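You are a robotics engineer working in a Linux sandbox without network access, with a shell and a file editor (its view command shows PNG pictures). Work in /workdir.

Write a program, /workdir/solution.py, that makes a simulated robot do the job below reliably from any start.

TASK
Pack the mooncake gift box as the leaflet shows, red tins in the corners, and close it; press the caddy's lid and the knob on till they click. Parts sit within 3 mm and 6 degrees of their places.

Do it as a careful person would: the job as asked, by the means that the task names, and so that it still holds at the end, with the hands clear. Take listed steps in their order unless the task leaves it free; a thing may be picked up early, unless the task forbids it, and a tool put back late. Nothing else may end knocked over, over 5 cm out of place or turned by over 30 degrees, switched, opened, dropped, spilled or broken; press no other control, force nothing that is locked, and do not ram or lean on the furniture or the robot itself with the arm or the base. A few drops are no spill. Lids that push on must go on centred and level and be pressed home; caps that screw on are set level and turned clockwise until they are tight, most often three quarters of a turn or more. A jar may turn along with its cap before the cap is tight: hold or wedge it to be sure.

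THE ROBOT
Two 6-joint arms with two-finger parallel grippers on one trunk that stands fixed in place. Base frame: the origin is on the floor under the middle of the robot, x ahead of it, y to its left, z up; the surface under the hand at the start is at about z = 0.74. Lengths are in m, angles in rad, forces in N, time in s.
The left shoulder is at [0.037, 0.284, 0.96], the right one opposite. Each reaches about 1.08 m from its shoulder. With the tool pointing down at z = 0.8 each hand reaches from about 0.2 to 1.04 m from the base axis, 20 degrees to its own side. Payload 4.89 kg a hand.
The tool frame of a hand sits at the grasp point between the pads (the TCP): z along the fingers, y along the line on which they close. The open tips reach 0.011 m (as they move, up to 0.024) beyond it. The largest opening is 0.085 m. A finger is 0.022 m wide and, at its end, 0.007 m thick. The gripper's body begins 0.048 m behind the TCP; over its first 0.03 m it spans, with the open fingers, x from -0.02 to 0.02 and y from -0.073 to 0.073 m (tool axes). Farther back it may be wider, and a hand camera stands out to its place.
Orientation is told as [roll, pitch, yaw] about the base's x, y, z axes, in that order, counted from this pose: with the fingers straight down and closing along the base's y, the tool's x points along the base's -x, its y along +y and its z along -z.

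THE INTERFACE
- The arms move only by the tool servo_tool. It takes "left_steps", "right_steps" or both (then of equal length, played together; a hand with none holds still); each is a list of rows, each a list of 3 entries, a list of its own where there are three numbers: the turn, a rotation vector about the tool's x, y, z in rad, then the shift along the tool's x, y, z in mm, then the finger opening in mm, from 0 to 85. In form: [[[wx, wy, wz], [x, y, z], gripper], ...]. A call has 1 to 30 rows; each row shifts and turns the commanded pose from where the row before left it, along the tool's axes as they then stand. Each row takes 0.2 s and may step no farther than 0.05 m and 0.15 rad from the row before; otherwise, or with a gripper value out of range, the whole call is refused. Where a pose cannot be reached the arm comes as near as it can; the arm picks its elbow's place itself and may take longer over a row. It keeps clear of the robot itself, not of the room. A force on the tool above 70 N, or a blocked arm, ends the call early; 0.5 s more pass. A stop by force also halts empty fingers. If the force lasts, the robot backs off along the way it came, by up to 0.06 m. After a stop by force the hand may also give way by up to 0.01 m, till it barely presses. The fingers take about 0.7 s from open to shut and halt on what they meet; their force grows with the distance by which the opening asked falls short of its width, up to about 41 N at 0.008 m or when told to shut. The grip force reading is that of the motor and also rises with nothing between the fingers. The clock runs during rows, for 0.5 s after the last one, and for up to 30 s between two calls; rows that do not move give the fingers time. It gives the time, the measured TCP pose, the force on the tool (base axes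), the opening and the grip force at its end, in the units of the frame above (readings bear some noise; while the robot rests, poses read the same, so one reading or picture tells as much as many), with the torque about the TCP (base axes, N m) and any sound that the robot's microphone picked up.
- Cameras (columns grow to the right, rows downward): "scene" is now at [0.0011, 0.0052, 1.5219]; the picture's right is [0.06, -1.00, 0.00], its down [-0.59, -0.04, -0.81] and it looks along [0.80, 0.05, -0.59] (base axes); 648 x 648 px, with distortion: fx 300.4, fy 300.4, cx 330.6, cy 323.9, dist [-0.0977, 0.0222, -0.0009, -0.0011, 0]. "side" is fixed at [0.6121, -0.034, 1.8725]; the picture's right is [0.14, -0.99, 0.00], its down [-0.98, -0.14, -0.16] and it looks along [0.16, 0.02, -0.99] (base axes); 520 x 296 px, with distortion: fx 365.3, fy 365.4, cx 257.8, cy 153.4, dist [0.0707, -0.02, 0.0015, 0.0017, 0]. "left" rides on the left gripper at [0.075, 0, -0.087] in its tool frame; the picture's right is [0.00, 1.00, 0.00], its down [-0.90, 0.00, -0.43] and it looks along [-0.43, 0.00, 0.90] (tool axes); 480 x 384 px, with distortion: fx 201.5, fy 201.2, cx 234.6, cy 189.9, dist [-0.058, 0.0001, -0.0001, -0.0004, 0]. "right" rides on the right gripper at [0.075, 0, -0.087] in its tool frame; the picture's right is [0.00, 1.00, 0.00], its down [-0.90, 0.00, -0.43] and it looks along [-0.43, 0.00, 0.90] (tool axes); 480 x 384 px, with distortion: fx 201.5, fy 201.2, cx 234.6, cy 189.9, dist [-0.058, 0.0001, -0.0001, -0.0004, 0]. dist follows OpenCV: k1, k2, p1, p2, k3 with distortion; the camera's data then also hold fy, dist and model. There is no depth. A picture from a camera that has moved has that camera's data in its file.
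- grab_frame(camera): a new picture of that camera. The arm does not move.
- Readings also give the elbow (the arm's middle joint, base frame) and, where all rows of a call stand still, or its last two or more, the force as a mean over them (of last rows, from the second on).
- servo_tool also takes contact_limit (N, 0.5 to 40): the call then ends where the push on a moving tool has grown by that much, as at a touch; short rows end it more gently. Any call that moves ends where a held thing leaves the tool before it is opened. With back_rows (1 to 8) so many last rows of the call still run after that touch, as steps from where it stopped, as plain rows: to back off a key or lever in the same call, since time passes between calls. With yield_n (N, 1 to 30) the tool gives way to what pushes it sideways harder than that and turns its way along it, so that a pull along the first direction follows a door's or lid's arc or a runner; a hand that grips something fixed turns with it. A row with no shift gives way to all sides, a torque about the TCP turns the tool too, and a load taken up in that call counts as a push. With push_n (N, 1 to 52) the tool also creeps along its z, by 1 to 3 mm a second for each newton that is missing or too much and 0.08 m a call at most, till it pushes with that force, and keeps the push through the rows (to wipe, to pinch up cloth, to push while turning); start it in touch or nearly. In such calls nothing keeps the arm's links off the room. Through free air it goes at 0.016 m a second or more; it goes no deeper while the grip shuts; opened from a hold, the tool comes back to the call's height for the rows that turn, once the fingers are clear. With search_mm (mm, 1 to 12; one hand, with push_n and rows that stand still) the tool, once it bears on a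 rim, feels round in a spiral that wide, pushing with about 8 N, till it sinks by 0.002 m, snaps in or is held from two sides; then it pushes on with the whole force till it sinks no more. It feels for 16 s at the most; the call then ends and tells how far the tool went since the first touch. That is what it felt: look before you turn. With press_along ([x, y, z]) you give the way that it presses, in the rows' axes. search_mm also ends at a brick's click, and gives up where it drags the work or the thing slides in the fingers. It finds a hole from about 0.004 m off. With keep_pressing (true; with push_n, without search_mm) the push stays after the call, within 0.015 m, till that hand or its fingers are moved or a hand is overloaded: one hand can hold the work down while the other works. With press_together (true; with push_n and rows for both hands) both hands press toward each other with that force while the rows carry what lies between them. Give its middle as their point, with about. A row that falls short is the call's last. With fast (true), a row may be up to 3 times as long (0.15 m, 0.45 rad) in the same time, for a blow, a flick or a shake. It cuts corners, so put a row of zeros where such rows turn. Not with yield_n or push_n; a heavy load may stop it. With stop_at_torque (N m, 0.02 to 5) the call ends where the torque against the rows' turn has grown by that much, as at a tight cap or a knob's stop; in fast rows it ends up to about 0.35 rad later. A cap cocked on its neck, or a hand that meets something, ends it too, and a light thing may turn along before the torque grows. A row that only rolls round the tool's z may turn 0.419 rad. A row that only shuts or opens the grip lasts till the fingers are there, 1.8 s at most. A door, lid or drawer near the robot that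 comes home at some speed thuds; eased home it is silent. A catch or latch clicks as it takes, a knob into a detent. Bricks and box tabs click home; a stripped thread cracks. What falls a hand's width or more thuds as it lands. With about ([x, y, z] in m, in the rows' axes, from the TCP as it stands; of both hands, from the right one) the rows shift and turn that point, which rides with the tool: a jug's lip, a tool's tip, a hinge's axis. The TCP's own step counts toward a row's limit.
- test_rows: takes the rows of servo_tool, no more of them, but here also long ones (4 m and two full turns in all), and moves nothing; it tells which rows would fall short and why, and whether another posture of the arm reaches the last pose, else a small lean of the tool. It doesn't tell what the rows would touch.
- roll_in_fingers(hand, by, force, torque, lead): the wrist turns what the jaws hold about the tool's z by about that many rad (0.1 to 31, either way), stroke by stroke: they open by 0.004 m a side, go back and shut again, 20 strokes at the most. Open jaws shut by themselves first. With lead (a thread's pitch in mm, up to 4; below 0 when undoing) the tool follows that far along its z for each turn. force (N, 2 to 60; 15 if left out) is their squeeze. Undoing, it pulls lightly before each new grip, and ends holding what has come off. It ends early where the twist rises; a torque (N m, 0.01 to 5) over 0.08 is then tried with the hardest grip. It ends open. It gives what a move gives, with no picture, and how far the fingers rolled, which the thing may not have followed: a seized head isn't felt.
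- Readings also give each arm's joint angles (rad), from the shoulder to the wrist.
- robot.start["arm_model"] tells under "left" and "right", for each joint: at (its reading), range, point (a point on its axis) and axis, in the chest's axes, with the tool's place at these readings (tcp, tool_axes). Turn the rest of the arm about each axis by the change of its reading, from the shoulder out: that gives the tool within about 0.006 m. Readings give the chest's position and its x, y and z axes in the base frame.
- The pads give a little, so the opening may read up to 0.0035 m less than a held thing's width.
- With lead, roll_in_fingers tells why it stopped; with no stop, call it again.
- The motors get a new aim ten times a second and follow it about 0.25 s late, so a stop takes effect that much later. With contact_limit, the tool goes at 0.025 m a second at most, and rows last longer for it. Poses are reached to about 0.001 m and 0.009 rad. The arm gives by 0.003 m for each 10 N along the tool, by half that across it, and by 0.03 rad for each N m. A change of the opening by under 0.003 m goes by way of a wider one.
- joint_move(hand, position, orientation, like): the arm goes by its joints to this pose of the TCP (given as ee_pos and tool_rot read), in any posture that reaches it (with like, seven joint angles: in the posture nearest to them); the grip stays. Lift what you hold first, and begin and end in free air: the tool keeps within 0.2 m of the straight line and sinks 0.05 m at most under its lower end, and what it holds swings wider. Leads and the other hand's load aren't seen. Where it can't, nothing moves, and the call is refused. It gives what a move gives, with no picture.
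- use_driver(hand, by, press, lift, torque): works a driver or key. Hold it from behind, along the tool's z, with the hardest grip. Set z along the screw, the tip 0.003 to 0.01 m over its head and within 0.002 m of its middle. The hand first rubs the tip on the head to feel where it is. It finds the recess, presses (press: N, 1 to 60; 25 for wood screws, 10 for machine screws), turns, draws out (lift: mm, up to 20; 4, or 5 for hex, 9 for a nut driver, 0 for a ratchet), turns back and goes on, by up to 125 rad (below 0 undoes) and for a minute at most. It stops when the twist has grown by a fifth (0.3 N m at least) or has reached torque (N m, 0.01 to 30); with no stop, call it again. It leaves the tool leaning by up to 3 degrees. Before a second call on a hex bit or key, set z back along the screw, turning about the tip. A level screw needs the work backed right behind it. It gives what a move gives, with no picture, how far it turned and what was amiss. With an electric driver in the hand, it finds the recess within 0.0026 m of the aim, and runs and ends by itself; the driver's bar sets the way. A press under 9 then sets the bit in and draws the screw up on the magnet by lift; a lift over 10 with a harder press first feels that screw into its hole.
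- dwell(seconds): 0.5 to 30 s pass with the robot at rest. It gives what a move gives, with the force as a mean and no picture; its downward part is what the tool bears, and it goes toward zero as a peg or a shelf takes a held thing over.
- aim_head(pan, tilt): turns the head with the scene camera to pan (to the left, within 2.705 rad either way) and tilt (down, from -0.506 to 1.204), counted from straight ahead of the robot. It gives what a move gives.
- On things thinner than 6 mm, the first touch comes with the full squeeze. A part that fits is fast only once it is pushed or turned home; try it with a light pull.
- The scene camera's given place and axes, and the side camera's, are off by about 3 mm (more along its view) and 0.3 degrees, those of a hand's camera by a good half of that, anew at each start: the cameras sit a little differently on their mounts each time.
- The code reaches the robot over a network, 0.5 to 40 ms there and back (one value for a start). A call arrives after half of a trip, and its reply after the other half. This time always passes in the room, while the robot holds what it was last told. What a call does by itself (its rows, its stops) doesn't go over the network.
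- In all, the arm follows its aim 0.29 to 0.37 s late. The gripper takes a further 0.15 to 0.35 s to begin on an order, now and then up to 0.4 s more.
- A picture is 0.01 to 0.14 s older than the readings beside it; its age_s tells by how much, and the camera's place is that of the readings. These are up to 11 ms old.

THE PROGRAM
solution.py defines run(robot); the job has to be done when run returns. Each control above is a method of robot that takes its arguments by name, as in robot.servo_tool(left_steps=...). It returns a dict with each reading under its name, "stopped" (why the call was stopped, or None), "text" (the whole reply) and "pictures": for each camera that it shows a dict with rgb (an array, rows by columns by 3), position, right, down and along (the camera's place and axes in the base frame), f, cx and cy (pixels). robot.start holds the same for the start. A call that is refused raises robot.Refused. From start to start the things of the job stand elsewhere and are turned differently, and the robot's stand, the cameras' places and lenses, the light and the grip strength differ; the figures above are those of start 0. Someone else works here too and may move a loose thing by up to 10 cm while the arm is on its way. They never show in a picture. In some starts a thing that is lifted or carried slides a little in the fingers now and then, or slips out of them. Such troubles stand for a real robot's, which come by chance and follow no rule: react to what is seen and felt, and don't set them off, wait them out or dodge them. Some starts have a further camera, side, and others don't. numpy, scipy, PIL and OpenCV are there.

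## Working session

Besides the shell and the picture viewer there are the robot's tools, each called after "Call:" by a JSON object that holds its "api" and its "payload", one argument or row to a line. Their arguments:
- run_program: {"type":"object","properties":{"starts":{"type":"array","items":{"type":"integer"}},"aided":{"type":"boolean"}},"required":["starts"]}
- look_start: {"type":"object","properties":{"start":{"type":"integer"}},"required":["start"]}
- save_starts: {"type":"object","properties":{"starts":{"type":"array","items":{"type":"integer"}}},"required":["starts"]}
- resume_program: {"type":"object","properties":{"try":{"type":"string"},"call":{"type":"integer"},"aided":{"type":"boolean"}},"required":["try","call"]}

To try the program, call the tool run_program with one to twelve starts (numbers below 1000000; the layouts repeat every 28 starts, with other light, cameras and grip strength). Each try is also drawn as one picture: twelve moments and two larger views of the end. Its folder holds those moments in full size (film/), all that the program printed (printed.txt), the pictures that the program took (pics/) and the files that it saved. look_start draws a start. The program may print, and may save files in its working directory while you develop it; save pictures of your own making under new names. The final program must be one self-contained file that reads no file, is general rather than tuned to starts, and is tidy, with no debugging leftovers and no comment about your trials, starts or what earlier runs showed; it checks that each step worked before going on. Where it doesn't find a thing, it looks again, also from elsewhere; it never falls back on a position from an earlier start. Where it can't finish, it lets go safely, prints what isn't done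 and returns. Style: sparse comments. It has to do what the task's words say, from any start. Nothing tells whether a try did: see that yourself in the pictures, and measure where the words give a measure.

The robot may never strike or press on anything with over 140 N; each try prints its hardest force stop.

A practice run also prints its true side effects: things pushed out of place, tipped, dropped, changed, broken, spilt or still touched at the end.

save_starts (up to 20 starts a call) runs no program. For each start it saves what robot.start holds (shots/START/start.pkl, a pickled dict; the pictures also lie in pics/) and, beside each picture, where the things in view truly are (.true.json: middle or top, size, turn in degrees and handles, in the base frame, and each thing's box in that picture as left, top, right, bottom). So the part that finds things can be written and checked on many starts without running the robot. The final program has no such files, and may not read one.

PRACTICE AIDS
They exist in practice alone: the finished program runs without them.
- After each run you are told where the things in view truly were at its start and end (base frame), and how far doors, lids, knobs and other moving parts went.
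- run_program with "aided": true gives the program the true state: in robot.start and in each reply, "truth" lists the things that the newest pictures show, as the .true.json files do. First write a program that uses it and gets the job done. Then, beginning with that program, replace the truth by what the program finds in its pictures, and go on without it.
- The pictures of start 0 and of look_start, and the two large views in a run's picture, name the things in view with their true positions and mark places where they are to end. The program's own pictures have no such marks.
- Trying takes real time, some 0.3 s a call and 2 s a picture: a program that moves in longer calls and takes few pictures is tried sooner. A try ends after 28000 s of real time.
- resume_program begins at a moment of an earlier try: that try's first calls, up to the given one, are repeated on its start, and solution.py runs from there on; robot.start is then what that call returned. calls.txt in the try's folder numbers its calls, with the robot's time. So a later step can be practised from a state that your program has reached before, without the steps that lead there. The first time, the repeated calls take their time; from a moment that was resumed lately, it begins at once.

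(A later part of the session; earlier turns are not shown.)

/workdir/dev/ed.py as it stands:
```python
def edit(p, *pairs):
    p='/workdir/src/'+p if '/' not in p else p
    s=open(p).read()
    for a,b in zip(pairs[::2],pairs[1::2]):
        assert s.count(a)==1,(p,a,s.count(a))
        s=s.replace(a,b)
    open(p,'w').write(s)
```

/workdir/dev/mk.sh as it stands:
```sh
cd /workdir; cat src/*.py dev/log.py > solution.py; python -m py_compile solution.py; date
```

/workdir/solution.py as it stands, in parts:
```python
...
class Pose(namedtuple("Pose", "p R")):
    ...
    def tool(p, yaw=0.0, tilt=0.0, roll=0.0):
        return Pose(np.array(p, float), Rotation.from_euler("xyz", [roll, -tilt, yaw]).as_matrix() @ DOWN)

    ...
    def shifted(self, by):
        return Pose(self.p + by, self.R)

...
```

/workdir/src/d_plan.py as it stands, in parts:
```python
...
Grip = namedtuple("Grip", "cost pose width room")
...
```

```bash
cd /workdir && cat src/d_plan.py && awk 'length>120{print FILENAME": "FNR}' src/*.py
```

```text
# ---------------------------------------------------------------- choosing grasps

# Per kind: width in the fingers, height of the fingertips over the part's foot, room to open beside it.
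Hold = namedtuple("Hold", "width height room")
HOLDS = {
    "box": Hold(0.0065, 0.022, 0.010),
    "card": Hold(0.002, 0.0125, 0.009),
    "red": Hold(0.0496, 0.020, 0.007),
    "blue": Hold(0.0496, 0.020, 0.007),
    "caddy": Hold(0.048, 0.016, 0.007),
    "tea": Hold(0.0494, 0.0335, 0.007),
    "cap": Hold(0.0494, 0.002, 0.007),
    "knob": Hold(0.022, 0.008, 0.008),
    "lid": Hold(0.022, LID_TOP + 0.008, 0.008),
}
CARRY = TABLE + 0.074
TILTS = np.arange(0, 0.61, 0.1)
MEETING = np.array([0.72, 0.0, TABLE + 0.14])

# A grip's pose is the tool's, in the part's frame; a plan's turns are those of that frame at the source and the target.
Grip = namedtuple("Grip", "cost pose width room")
Plan = namedtuple("Plan", "cost arm grip first_turn last_turn")


def grips(kind, tilts=TILTS):
    """Grips from above on an upright part; the tilt gains reach."""
    width, height, room = HOLDS[kind]
    tip = tip_length(width)
    yaws = {"lid": np.arange(6) * np.pi / 12, "box": (0.0, np.pi)}.get(kind, (0.0,))
    for tilt, yaw in itertools.product(tilts, yaws):
        tool = Pose.tool([0, 0, 0], yaw, tilt)
        pad, lowest = tool.at([0.008 * np.sin(tilt), 0, tip - 0.003]), tool.at([0.011, 0, tip])
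        yield Grip(tilt, tool.shifted([-pad[0], WALL * (kind == "box") - pad[1], height - lowest[2]]), width, room)


def reaching_grips(kind):
    """Steep grips, up to the fingers' very ends, on an upright round part that stands far away."""
    width, height, room = HOLDS[kind]
    tip = tip_length(width)
    for tilt, side, short in itertools.product((0.7, 0.8, 0.9), (1, -1), (0.0, 0.005, 0.009)):
        tool = Pose.tool([0, 0, 0], 0.0, side * tilt)
        pad, lowest = tool.at([side * 0.006, 0, tip - 0.003]), tool.at([side * 0.011, 0, tip])
        yield Grip(tilt + 15 * short, tool.shifted([-pad[0] - side * short, 0, height + 0.003 - lowest[2]]), width, room)


def slanted_grips(kind):
    """Grips on a round part from any side, across it or on its ends; those that only catch its rim cost most."""
    width, height = HOLDS[kind].width, KINDS[kind].height
    levels = {"cap": [0.006, 0.009], "knob": [0.014, 0.011, 0.008]}.get(kind, [0.022, 0.034, 0.010, 0.041, 0.003])
    tilts = np.arange(-12, 12) * np.pi / 12
    for level, tilt, aside, room in itertools.product(levels, tilts, (0, 0.007, -0.007), (0.006, 0.002)):
        tool = Pose.tool([0, 0, 0], 0.0, tilt)
        pad = tool.at([aside, 0, tip_length(width) - 0.004])
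        cost = 25 * abs(level - height / 2) + 40 * abs(aside) + 0.3 * (room < 0.005)
        yield Grip(cost, tool.shifted(level * Z - pad), width, room)
    for short in (-0.004, 0.01, 0.018) if height > 0.03 else ():
        tool = Pose.tool([0, 0, 0], roll=np.pi / 2)
        axis = tool.at((tip_length(height) + short) * Z)
        yield Grip(0.9 + 20 * short, tool.shifted(height / 2 * Z - axis), height, 0.002)


def edge_grips(card, places=(0.056, 0.066, 0.076), depth=0.002):
    """Grips across a lying divider at these distances from its middle; the fingers are askew on a slanted one."""
    slant = min(np.arcsin(min(abs(card.R[2, 2]), 1)), 0.55)
    skews = (0.0,) if slant < 0.06 else slant * np.array([0, 0.5, -0.5, 1, -1])
    ways = itertools.product(places, (1, -1), (0, np.pi), (0, 0.3, -0.3), skews, (0.005, 0.003))
    for along, end, yaw, tilt, skew, room in ways:
        down = turn((np.pi / 2 + skew) * X)
        tool, width = Pose(np.zeros(3), down @ Pose.tool([0, 0, 0], yaw, tilt).R), CARD[2] * np.cos(skew)
        lowest = tool.at([0.011 * np.sign(tilt), 0, tip_length(width)])
        tips = [end * along, 0, CARD[2] / 2] - (depth + CARD[2] / 2 * abs(np.sin(skew))) * down[:, 2]
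        yield Grip(along + 2 * abs(tilt) + abs(skew) + 0.3 * (room < 0.005), tool.shifted(tips - lowest), width, room)


def spare_grips(thing):
    """Grips for a part that is to be got out of an awkward place."""
    kind, pose = thing.kind, thing.pose
    if kind == "card":
        on_rim = [grip._replace(cost=grip.cost + 1) for grip in edge_grips(pose, (0.08, 0.088), -0.001)]
        return list(edge_grips(pose, np.arange(0, 0.08, 0.015))) + on_rim + [
            Grip(grip.cost + abs(along) + 0.3 * (room < 0.005), grip.pose.shifted(along * X), grip.width, room)
            for grip in grips(kind) for along in np.arange(-0.08, 0.09, 0.02) for room in (grip.room, 0.003)]
    if not KINDS[kind].radius:
        return []
    return reaching_grips(kind) if thing.stands else slanted_grips(kind)


def spun(pose, angle):
    return pose @ Pose.flat([0, 0, 0], angle)


def raised(kind, pose, level=CARRY):
    """A part's pose, lifted till its lowest point is at this level."""
    return pose.shifted((level - corners(kind, pose)[:, 2].min()) * Z)


@functools.lru_cache
def hand_points(opening):
    """Points on the fingers, the gripper's body, the camera and the wrist, in the tool's frame."""
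    tip, half = tip_length(opening), opening / 2
    sections = [(0.011, half, tip), (0.011, half + 0.007, tip), (0.011, half + 0.009, tip - 0.017),
                (0.011, half + 0.014, tip - 0.034), (0.019, half + 0.027, tip - 0.042), (0.02, 0.073, -0.048)]
    hand = [(a * x, b * y, z) for x, y, z in sections for a in (-1, 0, 1) for b in (-1, 1)]
    hand += itertools.product((-0.02, 0.02), (-0.025, 0, 0.025), (-0.048,))
    hand += itertools.product((0.055, 0.095), (-0.025, 0, 0.025), (-0.07, -0.1))
    return np.vstack([hand] + [circle(0.045, z, 8)[0] for z in (-0.09, -0.12, -0.15)])


def resting_on(tool, opening, level):
    """The tool's pose, shifted so that the hand's lowest point is at this level."""
    return tool.shifted((level - tool.at(hand_points(opening))[:, 2].min()) * Z)


def tool_at(kind, site, grip):
    """The tool's pose for a part at a site; the fingers don't fit into the cells, so they stay over the box's rim."""
    tool = site @ grip.pose
    if kind in ("red", "blue") and site.lean < 0.01 and abs(site.p[2] - TABLE - BOX_FLOOR) < 0.003:
        return max(tool, resting_on(tool, grip.width, TABLE + BOX_RIM + 0.003), key=lambda pose: pose.p[2])
    return tool


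def hover(tool):
    """The pose from which the fingers come down on a grip."""
    up = Z - tool.R[2, 1] * tool.R[:, 1]
    return tool.shifted((CARRY - TABLE) * up / up[2])


def clearance(tool, opening, things):
    """Least gap between the hand and the things as it comes down to a pose."""
    points = tool.at(hand_points(opening))
    if abs(tool.R[2, 1]) > 0.05:
        way = np.linspace(0, 0.4, 9)[:, None, None] * (hover(tool).p - tool.p)
        points = np.vstack([points, *(points[:12] + way)])
    if points[:, 2].min() < TABLE - 0.003 * (tool.R[2, 2] < -0.9 and abs(tool.R[2, 1]) < 0.07):
        return -1.0
    across = tool.at([0, 0, tip_length(opening)] + np.linspace(-1, 1, 31)[:, None] * (opening / 2 + 0.007) * Y)
    return min((thing.gaps(np.vstack([points, across]) if thing.kind == "card" else points).min()
                for thing in things if apart(thing.pose.p, tool.p) < 0.32), default=1.0)


def effort(arm, tool, opening, things):
    """What it costs to take a pose among these things; infinite where it can't be taken."""
    if tool.R[2, 2] > -0.45:
        return np.inf
    strain = max(arm.strain(tool), arm.strain(tool.shifted(max(CARRY + 0.04 - tool.p[2], 0) * Z)))
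    gap = clearance(tool, opening, things) if strain < np.inf else 0.0
    return strain + 40 * max(0.01 - gap, 0) + 0.5 * (1 + tool.R[2, 2] + abs(tool.R[2, 1])) if gap > 0.001 else np.inf


def best_turn(arm, kind, site, grip, room, things):
    """The cheapest of the part's equal turns at a site, as (cost, turn)."""
    return min((effort(arm, tool_at(kind, spun(site, angle), grip), grip.width + 2 * room, things), angle)
               for angle in np.arange(0, 2 * np.pi - 0.01, SYMMETRY.get(kind, np.pi / 12)))


def usable(arms, kind, pose, choices, things):
    """The best of those grips that an arm can take on a part."""
    choices = list(choices)
    costs = [min(best_turn(arm, kind, pose, grip, grip.room, things)[0] for arm in arms) + grip.cost
             for grip in choices]
    return [choices[k] for k in np.argsort(costs)[:60] if costs[k] < np.inf]


def plan_move(arms, kind, source, target, things, choices=None):
    """The cheapest way for one of the arms to carry a part from source to target past the things, or None."""
    best = Plan(np.inf, None, None, 0.0, 0.0)
    for grip, arm in itertools.product(grips(kind) if choices is None else choices, arms):
        if grip.cost < best.cost:
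            last, last_turn = best_turn(arm, kind, target, grip, min(grip.room, 0.0035), things)
            if grip.cost + last < best.cost:
                first, first_turn = best_turn(arm, kind, source, grip, grip.room, things)
                if grip.cost + last + first < best.cost:
                    best = Plan(grip.cost + last + first, arm, grip, first_turn, last_turn)
    return best if best.arm else None


def free_spots(kind, near, things, margin=0.025):
    """Places on the table, well apart, with room for a part and the fingers; the nearest come first."""
    spots = np.array(list(itertools.product(np.arange(0.66, 0.98, 0.02), np.arange(-0.48, 0.52, 0.02), [TABLE])))
    length, width = KINDS[kind].half
    along = spots + np.linspace(-1, 1, 9)[:, None, None] * (length - width) * Y
    room = np.min([thing.distance(along) for thing in things], axis=(0, 1)) - KINDS[kind].radius - np.sqrt(2) * width
    chosen = []
    for spot in sorted(spots[room > margin], key=lambda spot: apart(spot, near)):
        if all(apart(spot, other) > 0.07 for other in chosen):
            chosen.append(spot)
    return [Pose.flat(spot) for spot in chosen]


def sites_on(kind, spots):
    """Ways to leave a part on these spots: standing, or else lying; a divider is laid or tipped on its side."""
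    if kind == "card":
        return [raised(kind, lying(kind, spot.p, np.pi / 2, lean), TABLE)
                for spot in spots for lean in (np.pi / 2, 1.15, 2.0, 0.5, -0.5)]
    return spots + [lying(kind, spot.p + KINDS[kind].radius * Z, yaw, np.pi / 2)
                    for spot in spots if KINDS[kind].radius for yaw in (np.pi / 2, -np.pi / 2, np.pi)]


def plan_relocation(arms, thing, spots, things):
    """A way to move a part to one of the spots, as (plan, site), or None."""
    kind = thing.kind
    choices = usable(arms, kind, thing.pose, [*grips(kind), *spare_grips(thing)], things)
    for site in sites_on(kind, spots):
        plan = plan_move(arms, kind, thing.pose, site, things, choices)
        if plan:
            return plan, site


def plan_handover(arms, card, seat, things):
    """Plans for one hand to take up a flat divider and for the other to take it over, and the pose where they meet."""
    options, choices = [], usable(arms, "card", card, edge_grips(card), things)
    for (giver, taker), roll in itertools.product((arms, arms[::-1]), (0.8, 1.03)):
        meeting = Pose(MEETING, turn(-taker.side * roll * X))
        taking = plan_move([taker], "card", meeting, seat, things)
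        giving = taking and plan_move([giver], "card", card, meeting, things, choices)
        options += [(giving, taking, meeting)] if giving else []
    return min(options, key=lambda option: option[0].cost + option[1].cost, default=None)


def plan_push(arms, card, things):
    """A way to push a lying divider's end out past its neighbours in the rack, as (arm, tool, shift), or None."""
    middle, options = middle_of("card", card), []
    beside = [t.pose for t in things if t.kind == "card" and t.stands and t.distance(middle) < 0.04]
    lies = abs(card.R[2, 1]) >= 0.5 and middle[2] <= TABLE + 0.02
    if not (lies and beside and abs(card.R[:, 0] @ beside[0].R[:, 0]) >= 0.96):
        return None
    things = [thing for thing in things if thing.kind != "rack"]
    for arm, sign, yaw, tilt, aside in itertools.product(arms, (1, -1), (0, np.pi), (0, 0.3, -0.3), (0, 0.005, -0.005)):
        way, tool = sign * beside[0].R[:, 0], Pose.tool([0, 0, 0], beside[0].yaw + yaw, tilt)
        start = middle - (CARD[0] + 0.017) * way + aside * beside[0].R[:, 1] - tool.at(tip_length(0.0) * Z)
        tool = resting_on(tool.shifted(start), 0.0, TABLE + RACK_FLOOR + 0.002)
        length = 0.068 - (middle - beside[0].p) @ way
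        too_low = max(TABLE + 0.009 - middle[2] + CARD[0] * card.R[2, 0] * (card.R[:, 0] @ way), 0)
        path = np.linspace(0, length, 6)[:, None] * way
        front = middle + CARD[0] * way + path
        blocked = sum(np.mean(thing.distance(front) < 0.012) for thing in things if thing.kind != "card")
        cost = max(effort(arm, tool.shifted(by), 0.0, things) for by in path)
        cost += 3 * blocked + 10 * abs(aside) + 500 * too_low
        options += [(cost, arm, tool, path[-1])] * bool(cost < np.inf and length > 0.012)
    return min(options, key=lambda option: option[0])[1:] if options else None


def within_reach(arms, kind, seat):
    choices = grips(kind, (0.0, 0.2) if kind == "card" else (0.4,))
    return any(best_turn(arm, kind, seat, grip, 0.0, [])[0] < 0.15 for grip in choices for arm in arms)


def rim_of(thing):
    ring = corners(thing.kind, thing.pose)[:12]
    return np.linspace(ring, np.roll(ring, 1, axis=0), 6).reshape(-1, 3)


def plan_box_shift(arms, box, places, things):
    """The least shift and turn that brings the box's places within reach, as (pose, things in the way), or None."""
    steps = np.arange(-0.1, 0.101, 0.01)
    moves = sorted(itertools.product(steps[steps < 0.005], steps, (0.0, 0.2, -0.2, 0.4, -0.4)),
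                   key=lambda move: np.hypot(*move[:2]) + 0.05 * abs(move[2]))
    places = sorted(places, key=lambda place: -box.at(place.seat.p)[0])
    best = (np.inf, None)
    for x, y, yaw in moves:
        cost = np.hypot(x, y) + 0.05 * abs(yaw)
        if cost >= best[0]:
            break
        path = [Thing("box", Pose.flat(box.p + [k * x, k * y, 0], box.yaw + k * yaw)) for k in (0.35, 0.7, 1)]
        blocking = [t for t in things if min(step.distance(rim_of(t)).min() for step in path) < 0.004]
        cost += sum(np.inf if t.kind in ("card", "rack", "lid") else 0.02 for t in blocking)
        if cost < best[0] and all(within_reach(arms, place.kind, path[-1].pose @ place.seat) for place in places):
            best = (cost, (path[-1].pose, blocking))
    return best[1]
src/d_plan.py: 45
```

```bash
cd /workdir && cat src/e_job.py
```

```text
# ---------------------------------------------------------------- the job

# Views as (x, y, tilt) over the table, and as (yaw, height, tilt) over a point.
SURVEY = {"left": [(0.76, 0.12, 0.0), (0.76, 0.42, 0.0), (0.92, 0.42, 0.15), (0.88, 0.12, 0.15)],
          "right": [(0.78, -0.42, 0.0), (0.78, -0.15, 0.0), (0.92, -0.15, 0.25), (0.95, -0.42, 0.25)]}
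LENS_VIEWS = [(0.0, 0.21, 0.0), (-2.4, 0.14, 0.0), (-1.2, 0.12, 0.1),
              (0.0, 0.14, 0.5), (1.2, 0.12, 0.1), (2.4, 0.14, 0.0)]
SEARCH_VIEWS = [(0.0, 0.22, 0.1), (-2.4, 0.16, 0.1), (-1.2, 0.16, 0.3),
                (0.0, 0.16, 0.4), (1.2, 0.16, 0.3), (2.4, 0.16, 0.1)]
# Yaw of each look at a packed part, and how far the part may then stand from the middle of its place.
CHECKS = [(0.0, 0.0019), (1.0, 0.0019), (-1.0, 0.0021), (0.5, 0.0024), (-0.5, 0.0027)]
# Pitch of a divider, and its low corner's shift from the wall and height, as it goes in.
ROCKING = [(0.07, 0.001, 0.034), (0.07, 0.001, 0.024), (0.07, -0.002, 0.024),
           (0.0, -0.002, 0.022), (0.0, -0.001, 0.022)]
NAMES = {"box": "box", "lid": "box lid", "card": "divider", "red": "red tin", "blue": "blue tin", "caddy": "caddy",
         "cap": "caddy's lid", "tea": "closed caddy", "knob": "knob"}

Place = namedtuple("Place", "name kind seat")


def places(kind, *cells):
    """Seats in the box, from their coordinates in cells; a divider on a half step along x lies crosswise."""
    return [Place(f"{NAMES[kind]} {k + 1}" if len(cells) > 1 else NAMES[kind], kind,
                  Pose.flat([a * PITCH, b * PITCH, BOX_FLOOR], np.pi / 2 * (abs(a) == 0.5)))
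            for k, (a, b) in enumerate(cells)]


SLOTS = places("card", (0, -0.5), (0, 0.5), (0.5, 0), (-0.5, 0))
CELLS = places("red", (1, 1), (1, -1), (-1, 1), (-1, -1)) + places("blue", (1, 0), (0, 1), (0, -1), (-1, 0))
CENTRE = places("tea", (0, 0))
PLACES = SLOTS + CELLS + CENTRE


class Load:
    """A part in the fingers: held is its pose in the tool's frame, source the place it came from."""

    def __init__(self, kind, arm, grip, source):
        self.kind, self.arm, self.planned, self.source = kind, arm, grip, source
        self.held = arm.pose.inverse() @ source
        self.held.p[1] = grip.pose.inverse().p[1]

    @property
    def pose(self):
        return self.arm.pose @ self.held

    @property
    def grip(self):
        return self.planned._replace(pose=self.held.inverse())

    def tool_for(self, pose):
        return pose @ self.held.inverse()


def fills(arm, grip):
    return -min(0.004, grip.width / 2) < arm.width - grip.width < (0.002 if grip.width > 0.01 else 0.004)


class Worker:
    """Moves the arms, keeps track of the things and handles single parts."""

    def __init__(self, robot):
        self.arms = [Arm(robot, "left"), Arm(robot, "right")]
        self.table = Table()
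        self.done = set()
        self.load = self.lost_at = self.lid_place = None
        self.box_yaw = 0.0

    # ---- moving

    def holds(self, arm):
        return self.load is not None and self.load.arm is arm

    def lose(self, kind, near):
        self.table.counts[kind] += 1
        self.lost_at = near

    def forget(self, thing):
        self.table.forget(thing)
        self.lost_at = thing.pose.p

    def check_hold(self):
        load = self.load
        if load and not fills(load.arm, load.planned):
            self.load = None
            self.lose(load.kind, load.pose.p)
            raise Setback(f"the {NAMES[load.kind]} slipped out of the fingers")

    def move(self, arm, *goals, **pace):
        stopped = arm.go(*goals, **pace)
        self.check_hold()
        if stopped:
            raise Setback("the arm was stopped on its way")

    def rise(self, arm):
        points = corners(self.load.kind, self.load.pose) if self.holds(arm) else arm.pose.at(hand_points(arm.opening))
        lift = CARRY + 0.035 * (self.lost_at is not None) - points[:, 2].min()
        if lift > 0.008:
            self.move(arm, arm.pose.shifted(lift * Z), stride=0.02, rest=0)

    def park(self, arm):
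        if not arm.parked:
            self.rise(arm)
            above = arm.pose.shifted(max(0.93 - arm.pose.p[2], 0) * Z)
            self.move(arm, *arm.route(above, Pose.tool([0.5, 0.5 * arm.side, 1.0])), rest=0)
            arm.parked = True

    def travel(self, arm, goal):
        self.park(self.arms[arm is self.arms[0]])
        self.rise(arm)
        arm.parked = False
        self.move(arm, *arm.route(goal), rest=3)

    # ---- looking

    def one(self, kind):
        if not self.table.all(kind):
            raise Setback(f"lost sight of the {NAMES[kind]}")
        thing = self.table.all(kind)[0]
        if kind == "box":
            self.box_yaw += wrap(thing.pose.yaw - self.box_yaw, np.pi / 2)
            thing.pose = Pose.flat(thing.pose.p, self.box_yaw)
        return thing

    def contents(self):
        packed = [place for place in PLACES if place.name in self.done and self.table.all("box")]
        return [Thing(place.kind, self.one("box").pose @ place.seat) for place in packed]

    def others(self, *but):
        return [thing for thing in self.table.things if thing not in but] + self.contents()

    def view_from(self, arm, goal):
        self.travel(arm, goal)
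        view = arm.snap()
        if not self.holds(arm):
            return view
        self.measure_load(view)
        return view.without([corners(self.load.kind, self.load.pose)])

    def look(self, arm, goal, wanted=None):
        view = self.view_from(arm, goal)
        if wanted and wanted.stands and locate(view, wanted.kind, wanted.pose, 0.25) is None:
            view = self.view_from(arm, goal.shifted(0.04 * Z + 0.06 * np.cross(Z, heading(goal.angles[0]))))
        self.table.update(view, wanted, self.contents())
        return view

    def measure_load(self, view):
        load = self.load
        outline = KINDS[load.kind].outline
        ways = {"card": SLIDE_TURN, "lid": ANY_WAY, "knob": ANY_WAY[2:3]}.get(load.kind, SHIFT)
        found = fit([view], outline, load.pose, ways)
        if ways is SHIFT and (found.support < 0.85 or np.linalg.norm(found.pose.p - load.pose.p) > 0.002):
            swivel = np.r_[0, 0, 0, view.tool.R[:, 1]]
            found = fit([view], outline, load.pose, np.vstack([SHIFT, swivel]), (12, 7, 4, 2.5, 2))
        if found.support > 0.6 and load.pose.lean < 0.3:
            load.held = view.tool.inverse() @ found.pose
        return found

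    def views_from(self, arm, goals):
        arm.opening = arm.opening if self.holds(arm) else WIDE
        return [self.view_from(arm, goal) for goal in goals]

    def views_round(self, arm, point, stations):
        x, y = min(point[0], 0.98), point[1]
        return self.views_from(arm, [Pose.tool([x, y, TABLE + height], arm.bearing(point) + yaw, tilt)
                                     for yaw, height, tilt in stations])

    def survey(self, yaw):
        views = [view for arm in self.arms for view in
                 self.views_from(arm, [Pose.tool([x, y, 0.99], yaw, tilt) for x, y, tilt in SURVEY[arm.hand]])]
        self.table.recognise(views)
        return views

    def search(self, kind, near):
        """Looks from all sides for a part that may have fallen near a point."""
        for _ in range(2):
            arm = min(self.arms, key=lambda arm: apart(arm.base, near))
            pose = find_fallen(self.views_round(arm, near, SEARCH_VIEWS), kind, self.others(), near)
            if pose is None:
                return
            near, last = middle_of(kind, pose), near
            if apart(near, last) < 0.07:
                break
        self.table.things.append(Thing(kind, come_to_rest(kind, pose)))

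    def find_missing(self):
        if self.lost_at is not None:
            for kind in set(self.table.missing()) - {"box"}:
                self.search(kind, self.lost_at)
        for yaw in (0.0, 0.7, -0.7):
            views = self.survey(yaw) if self.table.missing() else []
            for kind in set(self.table.missing()) - {"box"} if yaw < 0 or self.lost_at is not None else ():
                for near, _ in strays(views, kind, self.others(), (0.86, 0.0), 0.62)[:2]:
                    if kind in self.table.missing():
                        self.search(kind, near)
        self.lost_at = None
        if self.table.missing():
            raise Setback("can't find the " + ", ".join(NAMES[kind] for kind in self.table.missing()))

    def calibrate(self, arm):
        """Finds how the camera sits on the hand from views of the box."""
        box = self.one("box")
        views = self.views_round(arm, box.pose.p, LENS_VIEWS)
        found = fit(views, box_outline, box.pose, SLIDE_TURN, (10, 7, 4, 3, 2, 2), free_mount=True)
        if min(fit([view], box_outline, found.pose, 0 * SLIDE, (2,)).support for view in views) < 0.6:
            self.table.forget(box)
            raise Setback("the box has moved")
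        arm.lens, box.pose = views[0].tool.inverse() @ views[0].eye, found.pose

    # ---- handling parts

    def grasp(self, kind, site, plan):
        """Comes down on a part with open fingers and shuts them."""
        arm, grip = plan.arm, plan.grip
        goal = tool_at(kind, site, grip)
        arm.opening = grip.width + 2 * grip.room
        self.move(arm, hover(goal))
        by_edges = kind == "card" and grip.width > HOLDS["card"].width
        arm.feel(goal.p - arm.pose.p + 0.003 * by_edges * goal.R[:, 2], 4, stride=0.005)
        if arm.pose.p[2] - goal.p[2] < 0.005:
            arm.settle(Pose(np.r_[goal.p[:2], arm.pose.p[2]], goal.R) if by_edges else goal)
            arm.grip(grip.width - 0.008)
            if fills(arm, grip):
                return Load(kind, arm, grip, site)
            arm.grip(grip.width + 2 * grip.room)
        arm.misses.append(goal)
        self.move(arm, hover(goal))
        raise Setback(f"the fingers missed the {NAMES[kind]}")

    def take(self, thing, plan):
        """Looks where a thing stands now and grasps it."""
        arm, grip, expected = plan.arm, plan.grip, thing.pose
        arm.opening = grip.width + 2 * grip.room
        self.look(arm, hover(tool_at(thing.kind, spun(expected, plan.first_turn), grip)), thing)
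        if thing not in self.table.things or apart(thing.pose.p, expected.p) > 0.015:
            self.lost_at = expected.p
            raise Setback(f"the {NAMES[thing.kind]} has moved")
        site = spun(thing.pose, plan.first_turn)
        if clearance(tool_at(thing.kind, site, grip), arm.opening, self.others(thing)) < 0:
            raise Setback(f"no room for the fingers at the {NAMES[thing.kind]}")
        try:
            return self.grasp(thing.kind, site, plan)
        except Setback:
            if not thing.stands:
                self.forget(thing)
            raise

    def pick(self, thing, plan):
        self.load = self.take(thing, plan)
        self.table.remove(thing)
        above = hover(plan.arm.pose)
        self.move(plan.arm, above, stride=0.02, rest=0)
        self.look(plan.arm, above)

    def lower(self, seat, entry, limit, beyond=0.004):
        """Lowers the load from this height over its seat till it touches; returns the height that is left."""
        load = self.load
        arm, goal = load.arm, load.tool_for(seat)
        self.move(arm, goal.shifted(max(load.pose.p[2] - seat.p[2], entry) * Z), goal.shifted(entry * Z))
        arm.settle(goal.shifted(entry * Z))
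        self.check_hold()
        arm.feel(-(entry + beyond) * Z, limit)
        self.check_hold()
        return arm.pose.p[2] - goal.p[2]

    def release(self, load):
        load.arm.grip(load.planned.width + (0.016 if load.planned.width < 0.01 else 0.007))
        self.load = None
        self.rise(load.arm)

    def put_down(self, sites):
        """Sets the load down on the first of the sites that its arm can reach."""
        load, things = self.load, self.others()
        turns = ((site, *best_turn(load.arm, load.kind, site, load.grip, 0.0035, things)) for site in sites)
        site = next((spun(site, angle) for site, cost, angle in turns if cost < np.inf), load.source)
        self.travel(load.arm, hover(load.tool_for(site)))
        left = self.lower(site, 0.05, 4, beyond=0.008)
        self.release(load)
        if Thing(load.kind, site).stands and left < 0.004:
            self.table.add(Thing(load.kind, site))
        else:
            self.lose(load.kind, site.p)

    def put_back(self):
        load = self.load
        spots = free_spots(load.kind, load.source.p, self.others())[:8]
        self.put_down([load.source] * Thing(load.kind, load.source).stands + sites_on(load.kind, spots))

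    def relocation(self, thing, near, keep_free=(), without=None):
        spots = free_spots(thing.kind, near, self.others() + list(keep_free))[:6]
        if thing.kind == "lid" and self.lid_place:
            spots.insert(0, self.lid_place)
        return plan_relocation(self.arms, thing, spots, self.others(thing, without))

    def make_room(self, thing, near):
        """Moves away a neighbour that keeps the hands from a part."""
        neighbours = [t for t in self.table.things if t is not thing and t.stands and KINDS[t.kind].radius]
        for other in sorted(neighbours, key=lambda other: thing.distance(other.pose.p))[:3]:
            if self.relocation(other, MEETING) and self.relocation(thing, near, without=other):
                return self.relocate(other, MEETING)

    def relocate(self, thing, near, keep_free=()):
        """Moves a part to a free spot; one that is upside down can only be laid on its side."""
        if thing.kind == "card" and thing.pose.lean > np.pi / 2:
            thing.pose = flipped("card", thing.pose)
        found = self.relocation(thing, near, keep_free)
        if found is None:
            self.make_room(thing, near)
            self.forget(thing)
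            raise Setback(f"can't get hold of the {NAMES[thing.kind]}")
        self.pick(thing, found[0])
        self.put_down([found[1]])

    def shift_box(self):
        """Draws the box by its wall to where the arms reach all its empty places."""
        box = self.one("box")
        found = plan_box_shift(self.arms, box.pose, [place for place in PLACES if place.name not in self.done] + CENTRE,
                               [thing for thing in self.table.things if thing is not box])
        if found is None:
            raise Setback("the box is out of reach")
        target, blocking = found
        for thing in blocking:
            self.relocate(thing, thing.pose.p, [Thing("box", target)])
        plan = plan_move(self.arms, "box", box.pose, box.pose, self.others(box))
        if plan is None:
            raise Setback("can't get hold of the box")
        load = self.take(box, plan)
        plan.arm.play(plan.arm.rows([load.tool_for(spun(target, plan.first_turn))], 0.004, 0.03), contact_limit=15)
        box.pose = spun(Pose.flat([*load.pose.p[:2], TABLE], load.pose.yaw), -plan.first_turn)
        self.release(load)

    def plan(self, thing, base, seat):
        return plan_move(self.arms, thing.kind, thing.pose, base.pose @ seat, self.others(thing))

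    def hand_over(self, card, giving, taking, meeting):
        """Takes a flat divider up by its edges and passes it to the other hand."""
        giver, taker = giving.arm, taking.arm
        self.pick(card, giving)
        self.travel(giver, self.load.tool_for(spun(meeting, giving.last_turn)))
        taker.parked, taker.opening = False, taking.grip.width + 2 * taking.grip.room
        site = spun(self.load.pose, taking.first_turn - giving.last_turn)
        self.move(taker, hover(site @ taking.grip.pose))
        load = self.grasp("card", site, taking)
        giver.grip(giving.grip.width + 0.014)
        self.load = load
        self.move(giver, giver.pose.shifted(-0.08 * giver.pose.R[:, 2]), stride=0.02)

    def push_out(self, card, arm, tool, shift):
        arm.opening = 0.0
        self.travel(arm, hover(tool))
        self.forget(card)
        arm.misses.append(tool)
        if not arm.feel(tool.p - arm.pose.p, 4, stride=0.005):
            arm.settle(tool)
            arm.feel(shift, 12, stride=0.005)
            self.lost_at = card.pose.p + arm.pose.p - tool.p
        self.rise(arm)

    def bring(self, thing, base_kind, seat):
        """Picks a part up for a seat on its base; where no arm reaches both, one of them is moved first."""
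        base = self.one(base_kind)
        if self.plan(thing, base, seat) is None and not within_reach(self.arms, thing.kind, base.pose @ seat):
            self.shift_box() if base_kind == "box" else self.relocate(base, MEETING)
            base = self.one(base_kind)
            if thing not in self.table.things or not thing.stands:
                self.forget(thing)
                raise Setback(f"the {NAMES[thing.kind]} may have moved")
        plan = self.plan(thing, base, seat)
        if plan:
            return self.pick(thing, plan)
        is_card, things = thing.kind == "card", self.others(thing)
        plans = is_card and plan_handover(self.arms, thing.pose, base.pose @ seat, things)
        push = is_card and (not plans or plans[0].cost > 1.5) and plan_push(self.arms, thing.pose, things)
        if push:
            self.push_out(thing, *push)
        elif plans:
            return self.hand_over(thing, *plans)
        else:
            self.relocate(thing, MEETING if is_card else base.pose.p - 0.15 * X)
        raise Setback(f"the {NAMES[thing.kind]} had to be brought within reach first")

    def seat_for_load(self, base, seat):
        load = self.load
        cost, angle = best_turn(load.arm, load.kind, base.pose @ seat, load.grip, 0.0035, self.others())
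        if cost == np.inf:
            raise Setback(f"the {NAMES[load.kind]} can't be brought to its place in this grip")
        return spun(seat, angle)

    def aim(self, base_kind, seat):
        """Carries the load to over its base and looks there; returns the seat in the load's best turn."""
        load = self.load
        for _ in range(3):
            if not self.table.all(base_kind):
                self.find_missing()
            base = self.one(base_kind)
            expected, turned_seat = base.pose, self.seat_for_load(base, seat)
            over = Pose(expected.p, expected.R @ turned_seat.R) @ Pose.flat(0.02 * (load.kind == "card") * X)
            self.look(load.arm, raised(load.kind, over, CARRY + 0.02 * (base_kind != "box")) @ load.grip.pose, base)
            if base in self.table.things and apart(base.pose.p, expected.p) < 0.015:
                return self.one(base_kind).pose @ turned_seat
        raise Setback(f"the {NAMES[base_kind]} has moved")


class Packer(Worker):
    """Does the leaflet's steps."""

    def __init__(self, robot):
        super().__init__(robot)
        self.unchecked = []

    # ---- dividers

    def next_divider(self, slots_up):
        cards = self.table.all("card")
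        middle = Pose.flat(np.mean([card.pose.p for card in cards], axis=0), cards[0].pose.yaw)
        if not self.table.all("rack"):
            self.table.add(Thing("rack", middle))
        if not slots_up:
            return min(cards, key=lambda card: card.pose.p[0])
        arm = min(self.arms, key=lambda arm: apart(arm.base, middle.p))
        view = self.look(arm, Pose.tool(middle.p + 0.16 * Z, wrap(middle.yaw, np.pi)))
        return max(cards, key=lambda card: np.mean(notches(view, card.pose) or [0]))

    def level_divider(self, seat):
        """Presses a divider on one of the box's walls, which sets it straight in the fingers."""
        load, middle = self.load, seat.local(self.one("box").pose.p)[1]
        walls = [seat @ Pose.flat([0, middle + side * WALL, BOX_RIM - BOX_FLOOR]) for side in (1, -1)]
        self.lower(min(walls, key=lambda wall: load.arm.stretch(load.tool_for(wall))), 0.025, 9, beyond=0.008)
        load.held = load.arm.pose.inverse() @ Pose.flat([*load.pose.p[:2], TABLE + BOX_RIM], load.pose.yaw)

    def rock_in(self, seat):
        """Enters one end of a divider, slides it to the wall and lowers the other end; returns whether both are in."""
        load, corner = self.load, -CARD[0] * X
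        arm = load.arm
        path = [seat @ Pose(corner + [along, 0, height], turn(-pitch * Y)) @ Pose.flat(-corner)
                for pitch, along, height in ROCKING]
        if self.lower(path[0], 0.012, 3, beyond=0.0) > 0.003:
            return False
        arm.settle(load.tool_for(path[0]))
        stopped = arm.play(arm.rows([load.tool_for(pose) for pose in path[1:]], 0.002, 0.02), contact_limit=14)
        arm.play(arm.still(4))
        self.check_hold()
        return not stopped and abs(arm.torque @ seat.R[:, 1]) < 0.12 and arm.force[2] < 2.5

    def tamp(self, arm, seat):
        """Presses a divider home with a fingertip; returns how far it still stands over its seat."""
        arm.opening = 0.0
        edge = Pose(seat.at(0.0035 * Y), arm.pose.R)
        goal = resting_on(edge, 0.0, seat.p[2] + CARD[2])
        self.move(arm, goal.shifted(0.045 * Z), rest=6)
        arm.feel(-0.05 * Z, 9)
        left = arm.pose.p[2] - goal.p[2]
        self.rise(arm)
        return left

    def insert_divider(self, slot):
        fallen = [card for card in self.table.all("card") if not card.stands]
        card = fallen[0] if fallen else self.next_divider(slot in SLOTS[:2])
        if fallen and slot not in SLOTS[:2]:
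            card.pose = flipped("card", card.pose)
        self.bring(card, "box", slot.seat)
        load = self.load
        for attempt in range(5):
            if fallen or attempt:
                self.level_divider(self.aim("box", slot.seat))
            seat = self.aim("box", slot.seat)
            if self.rock_in(seat):
                break
        else:
            raise Setback("the divider doesn't go in")
        load.arm.feel(-0.026 * Z, 7)
        left = load.pose.p[2] - seat.p[2]
        self.release(load)
        if abs(left) > 0.0015 and self.tamp(load.arm, seat) > 0.0025:
            self.lose("card", seat.p)
            raise Setback("the divider doesn't go all the way in")
        self.unchecked = [slot]

    # ---- tins

    def pack(self, place):
        kind, box = place.kind, self.one("box")
        cells = [cell for cell in PLACES if cell.kind == kind and cell.name not in self.done]
        parts = self.table.all(kind)
        plans = [[self.plan(part, box, cell.seat) for part in parts] for cell in cells]
        costs = [[plan.cost ** 2 if plan else 9.0 + 3 * (row is plans[0]) for plan in row] for row in plans]
        self.bring(parts[linear_sum_assignment(costs)[1][0]], "box", place.seat)
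        load, seat = self.load, self.aim("box", place.seat)
        seat = tool_at(kind, seat.shifted(0.001 * Z), load.grip) @ load.held
        left = self.lower(seat, TABLE + 0.057 - seat.p[2], 5, beyond=0.0)
        if left > 0.009:
            raise Setback(f"the {NAMES[kind]} doesn't go in")
        load.arm.settle(load.tool_for(seat.shifted(max(left, 0.0) * Z)))
        self.release(load)
        self.unchecked = [place]

    def centre(self, kind, pose, seat):
        """Shifts a packed tin to the middle of its cell."""
        things = [thing for thing in self.others() if thing.kind == "box" or apart(thing.pose.p, seat.p) > 0.01]
        plan = plan_move(self.arms, kind, pose, pose, things)
        if plan:
            site = spun(pose, plan.first_turn)
            self.travel(plan.arm, hover(tool_at(kind, site, plan.grip)))
            load = self.grasp(kind, site, plan)
            plan.arm.settle(plan.arm.pose.shifted(seat.p - load.pose.p + 0.001 * Z))
            self.release(load)

    def check_packed(self):
        """Looks whether the parts sit in their places, and centres the tins that stand aside."""
        unseen = []
        for yaw, allowed in CHECKS:
            self.find_missing()
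            box = self.one("box")
            arm = min(self.arms, key=lambda arm: arm.parked)
            arm.opening = WIDE
            view = self.look(arm, Pose.tool(box.pose.p + 0.18 * Z, arm.bearing(box.pose.p) + yaw, 0.15), box)
            for place in list(self.unchecked) if box in self.table.things else []:
                seat = self.one("box").pose @ place.seat
                pose = sits(view, place.kind, seat)
                if pose is None:
                    unseen += [place.name] * bool(view.sees(seat.at(KINDS[place.kind].height * Z)))
                elif apart(pose.p, seat.p) > allowed:
                    self.centre(place.kind, pose, seat)
                else:
                    self.unchecked.remove(place)
                if unseen.count(place.name) > 2:
                    self.unchecked.remove(place)
                    self.done -= {place.name, "last check"}
                    self.lose(place.kind, seat.p)
                    raise Setback(f"the {NAMES[place.kind]} isn't in its place")
            if not self.unchecked:
                return
        raise Setback("a part doesn't sit in the middle of its place")

    def check_all(self):
        self.unchecked = CELLS + CENTRE

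    # ---- lids

    def press_on(self, kind, base_kind, height):
        seat = Pose.flat(height * Z)
        self.bring(self.one(kind), base_kind, seat)
        load, seat = self.load, self.aim(base_kind, seat)
        arm = load.arm
        arm.grip(0.0)
        self.lower(seat, 0.02, 3)
        for limit in (10, 16, 22):
            if not arm.clicked:
                arm.feel((seat.p[2] - load.pose.p[2] - 0.008) * Z, limit, stride=0.002)
        if not arm.clicked:
            raise Setback(f"the {NAMES[kind]} doesn't click")
        self.release(load)

    def close_caddy(self):
        self.press_on("cap", "caddy", CAP_SEAT)
        caddy = self.one("caddy")
        self.table.remove(caddy)
        self.table.add(Thing("tea", caddy.pose))

    def close_box(self):
        seat = Pose.flat(LID_SEAT * Z)
        self.bring(self.one("lid"), "box", seat)
        self.done.discard("last check")
        load, self.lid_place = self.load, self.load.source
        seat = self.one("box").pose @ self.seat_for_load(self.one("box"), seat)
        self.view_from(load.arm, load.tool_for(raised("lid", seat)))
        if abs(self.lower(seat, 0.055, 6, beyond=0.006)) > 0.003:
            raise Setback("the lid doesn't go on")
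        self.release(load)
        view = self.view_from(load.arm, load.arm.pose.shifted(0.06 * Z))
        found = locate(view, "lid", seat)
        if found is None or apart(found.pose.p, seat.p) > 0.005:
            self.lose("lid", seat.p)
            raise Setback("the lid isn't on the box")
        self.done.add("last check")

    # ---- the whole

    def tidy_up(self):
        if self.load:
            self.put_back()
        self.find_missing()
        for _ in range(3):
            for thing in [t for t in self.table.things if not t.stands and t.kind not in ("card", "rack")]:
                self.relocate(thing, thing.pose.p)
                self.find_missing()
        if self.unchecked:
            self.check_packed()
            self.find_missing()

    def work(self):
        steps = [(f"{arm.hand} camera", self.calibrate, arm) for arm in self.arms]
        steps += [(slot.name, self.insert_divider, slot) for slot in SLOTS]
        steps += [(cell.name, self.pack, cell) for cell in CELLS]
        steps += [("caddy's lid", self.close_caddy), (CENTRE[0].name, self.pack, CENTRE[0]),
                  ("knob", self.press_on, "knob", "lid", LID_TOP),
                  ("last check", self.check_all), ("box lid", self.close_box)]
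        furthest = setbacks = 0
        while len(self.done) < len(steps) and setbacks < 7:
            try:
                self.tidy_up()
                name, step, *args = next(step for step in steps if step[0] not in self.done)
                step(*args)
                self.done.add(name)
            except Setback as setback:
                print(f"Setback: {setback}.")
                setbacks += 1
            if len(self.done) > furthest:
                furthest, setbacks = len(self.done), 0
        self.finish()
        left = [step[0] for step in steps if step[0] not in self.done]
        print(f"Not done: {', '.join(left)}." if left else "The box is packed and closed.")

    def finish(self):
        with contextlib.suppress(Setback):
            if self.load:
                self.put_back()
        with contextlib.suppress(Setback):
            if self.load:
                self.load.arm.feel((TABLE - 0.005 - self.load.arm.pose.p[2]) * Z, 4)
                self.release(self.load)
        for arm in self.arms:
            with contextlib.suppress(Setback):
                self.park(arm)


def run(robot):
    Packer(robot).work()
```

```bash
cd /workdir && python - <<'E'
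exec(open('/workdir/dev/ed.py').read())
edit('d_plan.py',
'''        yield Grip(tilt + 15 * short, tool.shifted([-pad[0] - side * short, 0, height + 0.003 - lowest[2]]), width, room)
''',
'''        shift = [-pad[0] - side * short, 0, height + 0.003 - lowest[2]]
        yield Grip(tilt + 15 * short, tool.shifted(shift), width, room)
''')
E
awk 'length>120{print FILENAME": "FNR}' src/*.py; sh dev/mk.sh; python -c "import ast;ast.parse(open('solution.py').read())"; cat src/c_arm.py
```

```text
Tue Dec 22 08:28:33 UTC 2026


# ---------------------------------------------------------------- arms

WIDE, REACH = 0.085, 0.805
STEP, ANGLE_STEP = 0.001, np.radians(0.5)


class Setback(Exception):
    """A step did not go as planned."""


class Arm:
    def __init__(self, robot, hand):
        self.robot, self.hand = robot, hand
        self.side = 1 if hand == "left" else -1
        self.base = np.array(robot.start["chest position"]) + [0.06, 0.42 * self.side, 0.0]
        self.reply = robot.start
        self.opening = min(WIDE, self.width)
        self.grey = self.lens = None
        self.parked = False
        self.misses = []

    @property
    def pose(self):
        roll, pitch, yaw = self.reply[self.hand + "_tool_rot"]
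        return Pose.tool(self.reply[self.hand + "_ee_pos"], yaw, -pitch, roll)

    @property
    def width(self):
        return self.reply[self.hand + "_width"]

    @property
    def force(self):
        return np.array(self.reply[self.hand + "_wrist_force"])

    @property
    def torque(self):
        return np.array(self.reply[self.hand + "_ft_torque"])

    @property
    def clicked(self):
        return any(word in line for line in self.reply["text"].splitlines() if line.startswith("heard")
                   for word in ("snap", "click"))

    def bearing(self, point):
        return float(np.arctan2(*(point - self.base)[1::-1]))

    def forearm_end(self, pose):
        """Where the forearm ends for this pose, counted from the shoulder."""
        wrist = pose.p - 0.242 * pose.R[:, 2] - self.base
        azimuth = np.arctan2(wrist[1], wrist[0]) + self.side * np.arcsin(0.134 / max(np.hypot(*wrist[:2]), 0.134))
        across = heading(azimuth + np.pi / 2)
        link = np.cross(pose.R[:, 2], across)
        return wrist - 0.1 * link / np.linalg.norm(link) + self.side * 0.134 * across

    def stretch(self, pose):
        return float(np.linalg.norm(self.forearm_end(pose)))

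    def strain(self, pose):
        """How awkward a pose is for the arm; infinite where it can't be taken. Steep poses may use the margins."""
        end, twist = self.forearm_end(pose), self.side * wrap(pose.angles[0] - self.bearing(pose.p))
        stretch, steep = np.linalg.norm(end), pose.R[2, 2] > -0.8
        too_low = self.base[2] + end[2] < TABLE + 0.115
        if too_low or not -2.7 < twist < 2.7 + 0.3 * steep or stretch > REACH + 0.007 * steep:
            return np.inf
        tried = sum(apart(miss.p, pose.p) < 0.02 and abs(miss.R[:, 1] @ pose.R[:, 1]) > 0.95 for miss in self.misses)
        return 0.06 * abs(twist) + 8 * max(stretch - REACH + 0.012, 0) + tried

    def drawn_in(self, pose):
        while self.stretch(pose) > REACH:
            pose = pose.shifted(-0.005 * heading(self.bearing(pose.p)))
        return pose

    def way(self, goals, stride=0.04, swing=0.13):
        """Evenly spaced poses from the present one through the goals."""
        poses = [self.pose]
        for goal in goals:
            here = poses[-1]
            first, last = here.angles, goal.angles
            for angles, pose in ((first, here), (last, goal)):
                angles[0] = self.bearing(pose.p) + wrap(angles[0] - self.bearing(pose.p))
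            yaw, tilt, roll = abs(last - first)
            count = int(max(np.linalg.norm(goal.p - here.p) / stride, np.hypot(yaw + roll, tilt) / swing)) + 1
            steps = np.linspace(np.r_[here.p, first], np.r_[goal.p, last], count + 1)[1:]
            poses += [Pose.tool(step[:3], *step[3:]) for step in steps]
        return poses

    def route(self, *goals):
        """Poses that lead through the goals, drawn in where they would be out of reach."""
        return [self.drawn_in(pose) for pose in self.way(goals)[1:]]

    def rows(self, goals, stride=0.04, swing=0.13):
        poses = self.way(goals, stride, swing)
        return [[rotvec(here.R.T @ there.R).tolist(), (1000 * here.local(there.p)).tolist(), 1000 * self.opening]
                for here, there in zip(poses, poses[1:])]

    def still(self, count):
        return [[[0.0] * 3, [0.0] * 3, 1000 * self.opening]] * count

    def play(self, rows, **options):
        """Plays the rows; returns why they were stopped, or None."""
        for first in range(0, len(rows), 30):
            try:
                self.reply = self.robot.servo_tool(**{self.hand + "_steps": rows[first:first + 30]}, **options)
            except self.robot.Refused as refusal:
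                raise Setback(f"a move was refused ({refusal})") from None
            if self.reply["stopped"]:
                break
        return self.reply["stopped"]

    def go(self, *goals, stride=0.04, rest=2):
        return self.play(self.rows(goals, stride) + self.still(rest))

    def settle(self, goal):
        """Steps the aim, which moves in whole millimetres and half degrees, to the nearest it gets to the goal."""
        for _ in range(3):
            here = self.pose
            shift = np.round((goal.p - here.p) / STEP) * STEP
            spin = np.round(rotvec(goal.R @ here.R.T) / ANGLE_STEP) * ANGLE_STEP
            if not shift.any() and not spin.any():
                break
            self.go(here.moved(np.r_[shift, spin]), rest=3)

    def feel(self, by, limit, stride=0.003):
        """Moves by this much; returns whether a push of this size stopped it."""
        return bool(self.play(self.rows([self.pose.shifted(by)], stride), contact_limit=limit))

    def grip(self, opening):
        self.opening = float(np.clip(opening, 0.0, WIDE))
        self.play(self.still(1))
        return self.width

    def snap(self):
        picture = self.robot.grab_frame(camera=self.hand)["pictures"][self.hand]
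        if self.lens is None:
            self.grey, self.lens = grey_of(picture), self.pose.inverse() @ eye_of(picture)
        return View(picture, self.pose, self.lens, self.width, self.grey)
```

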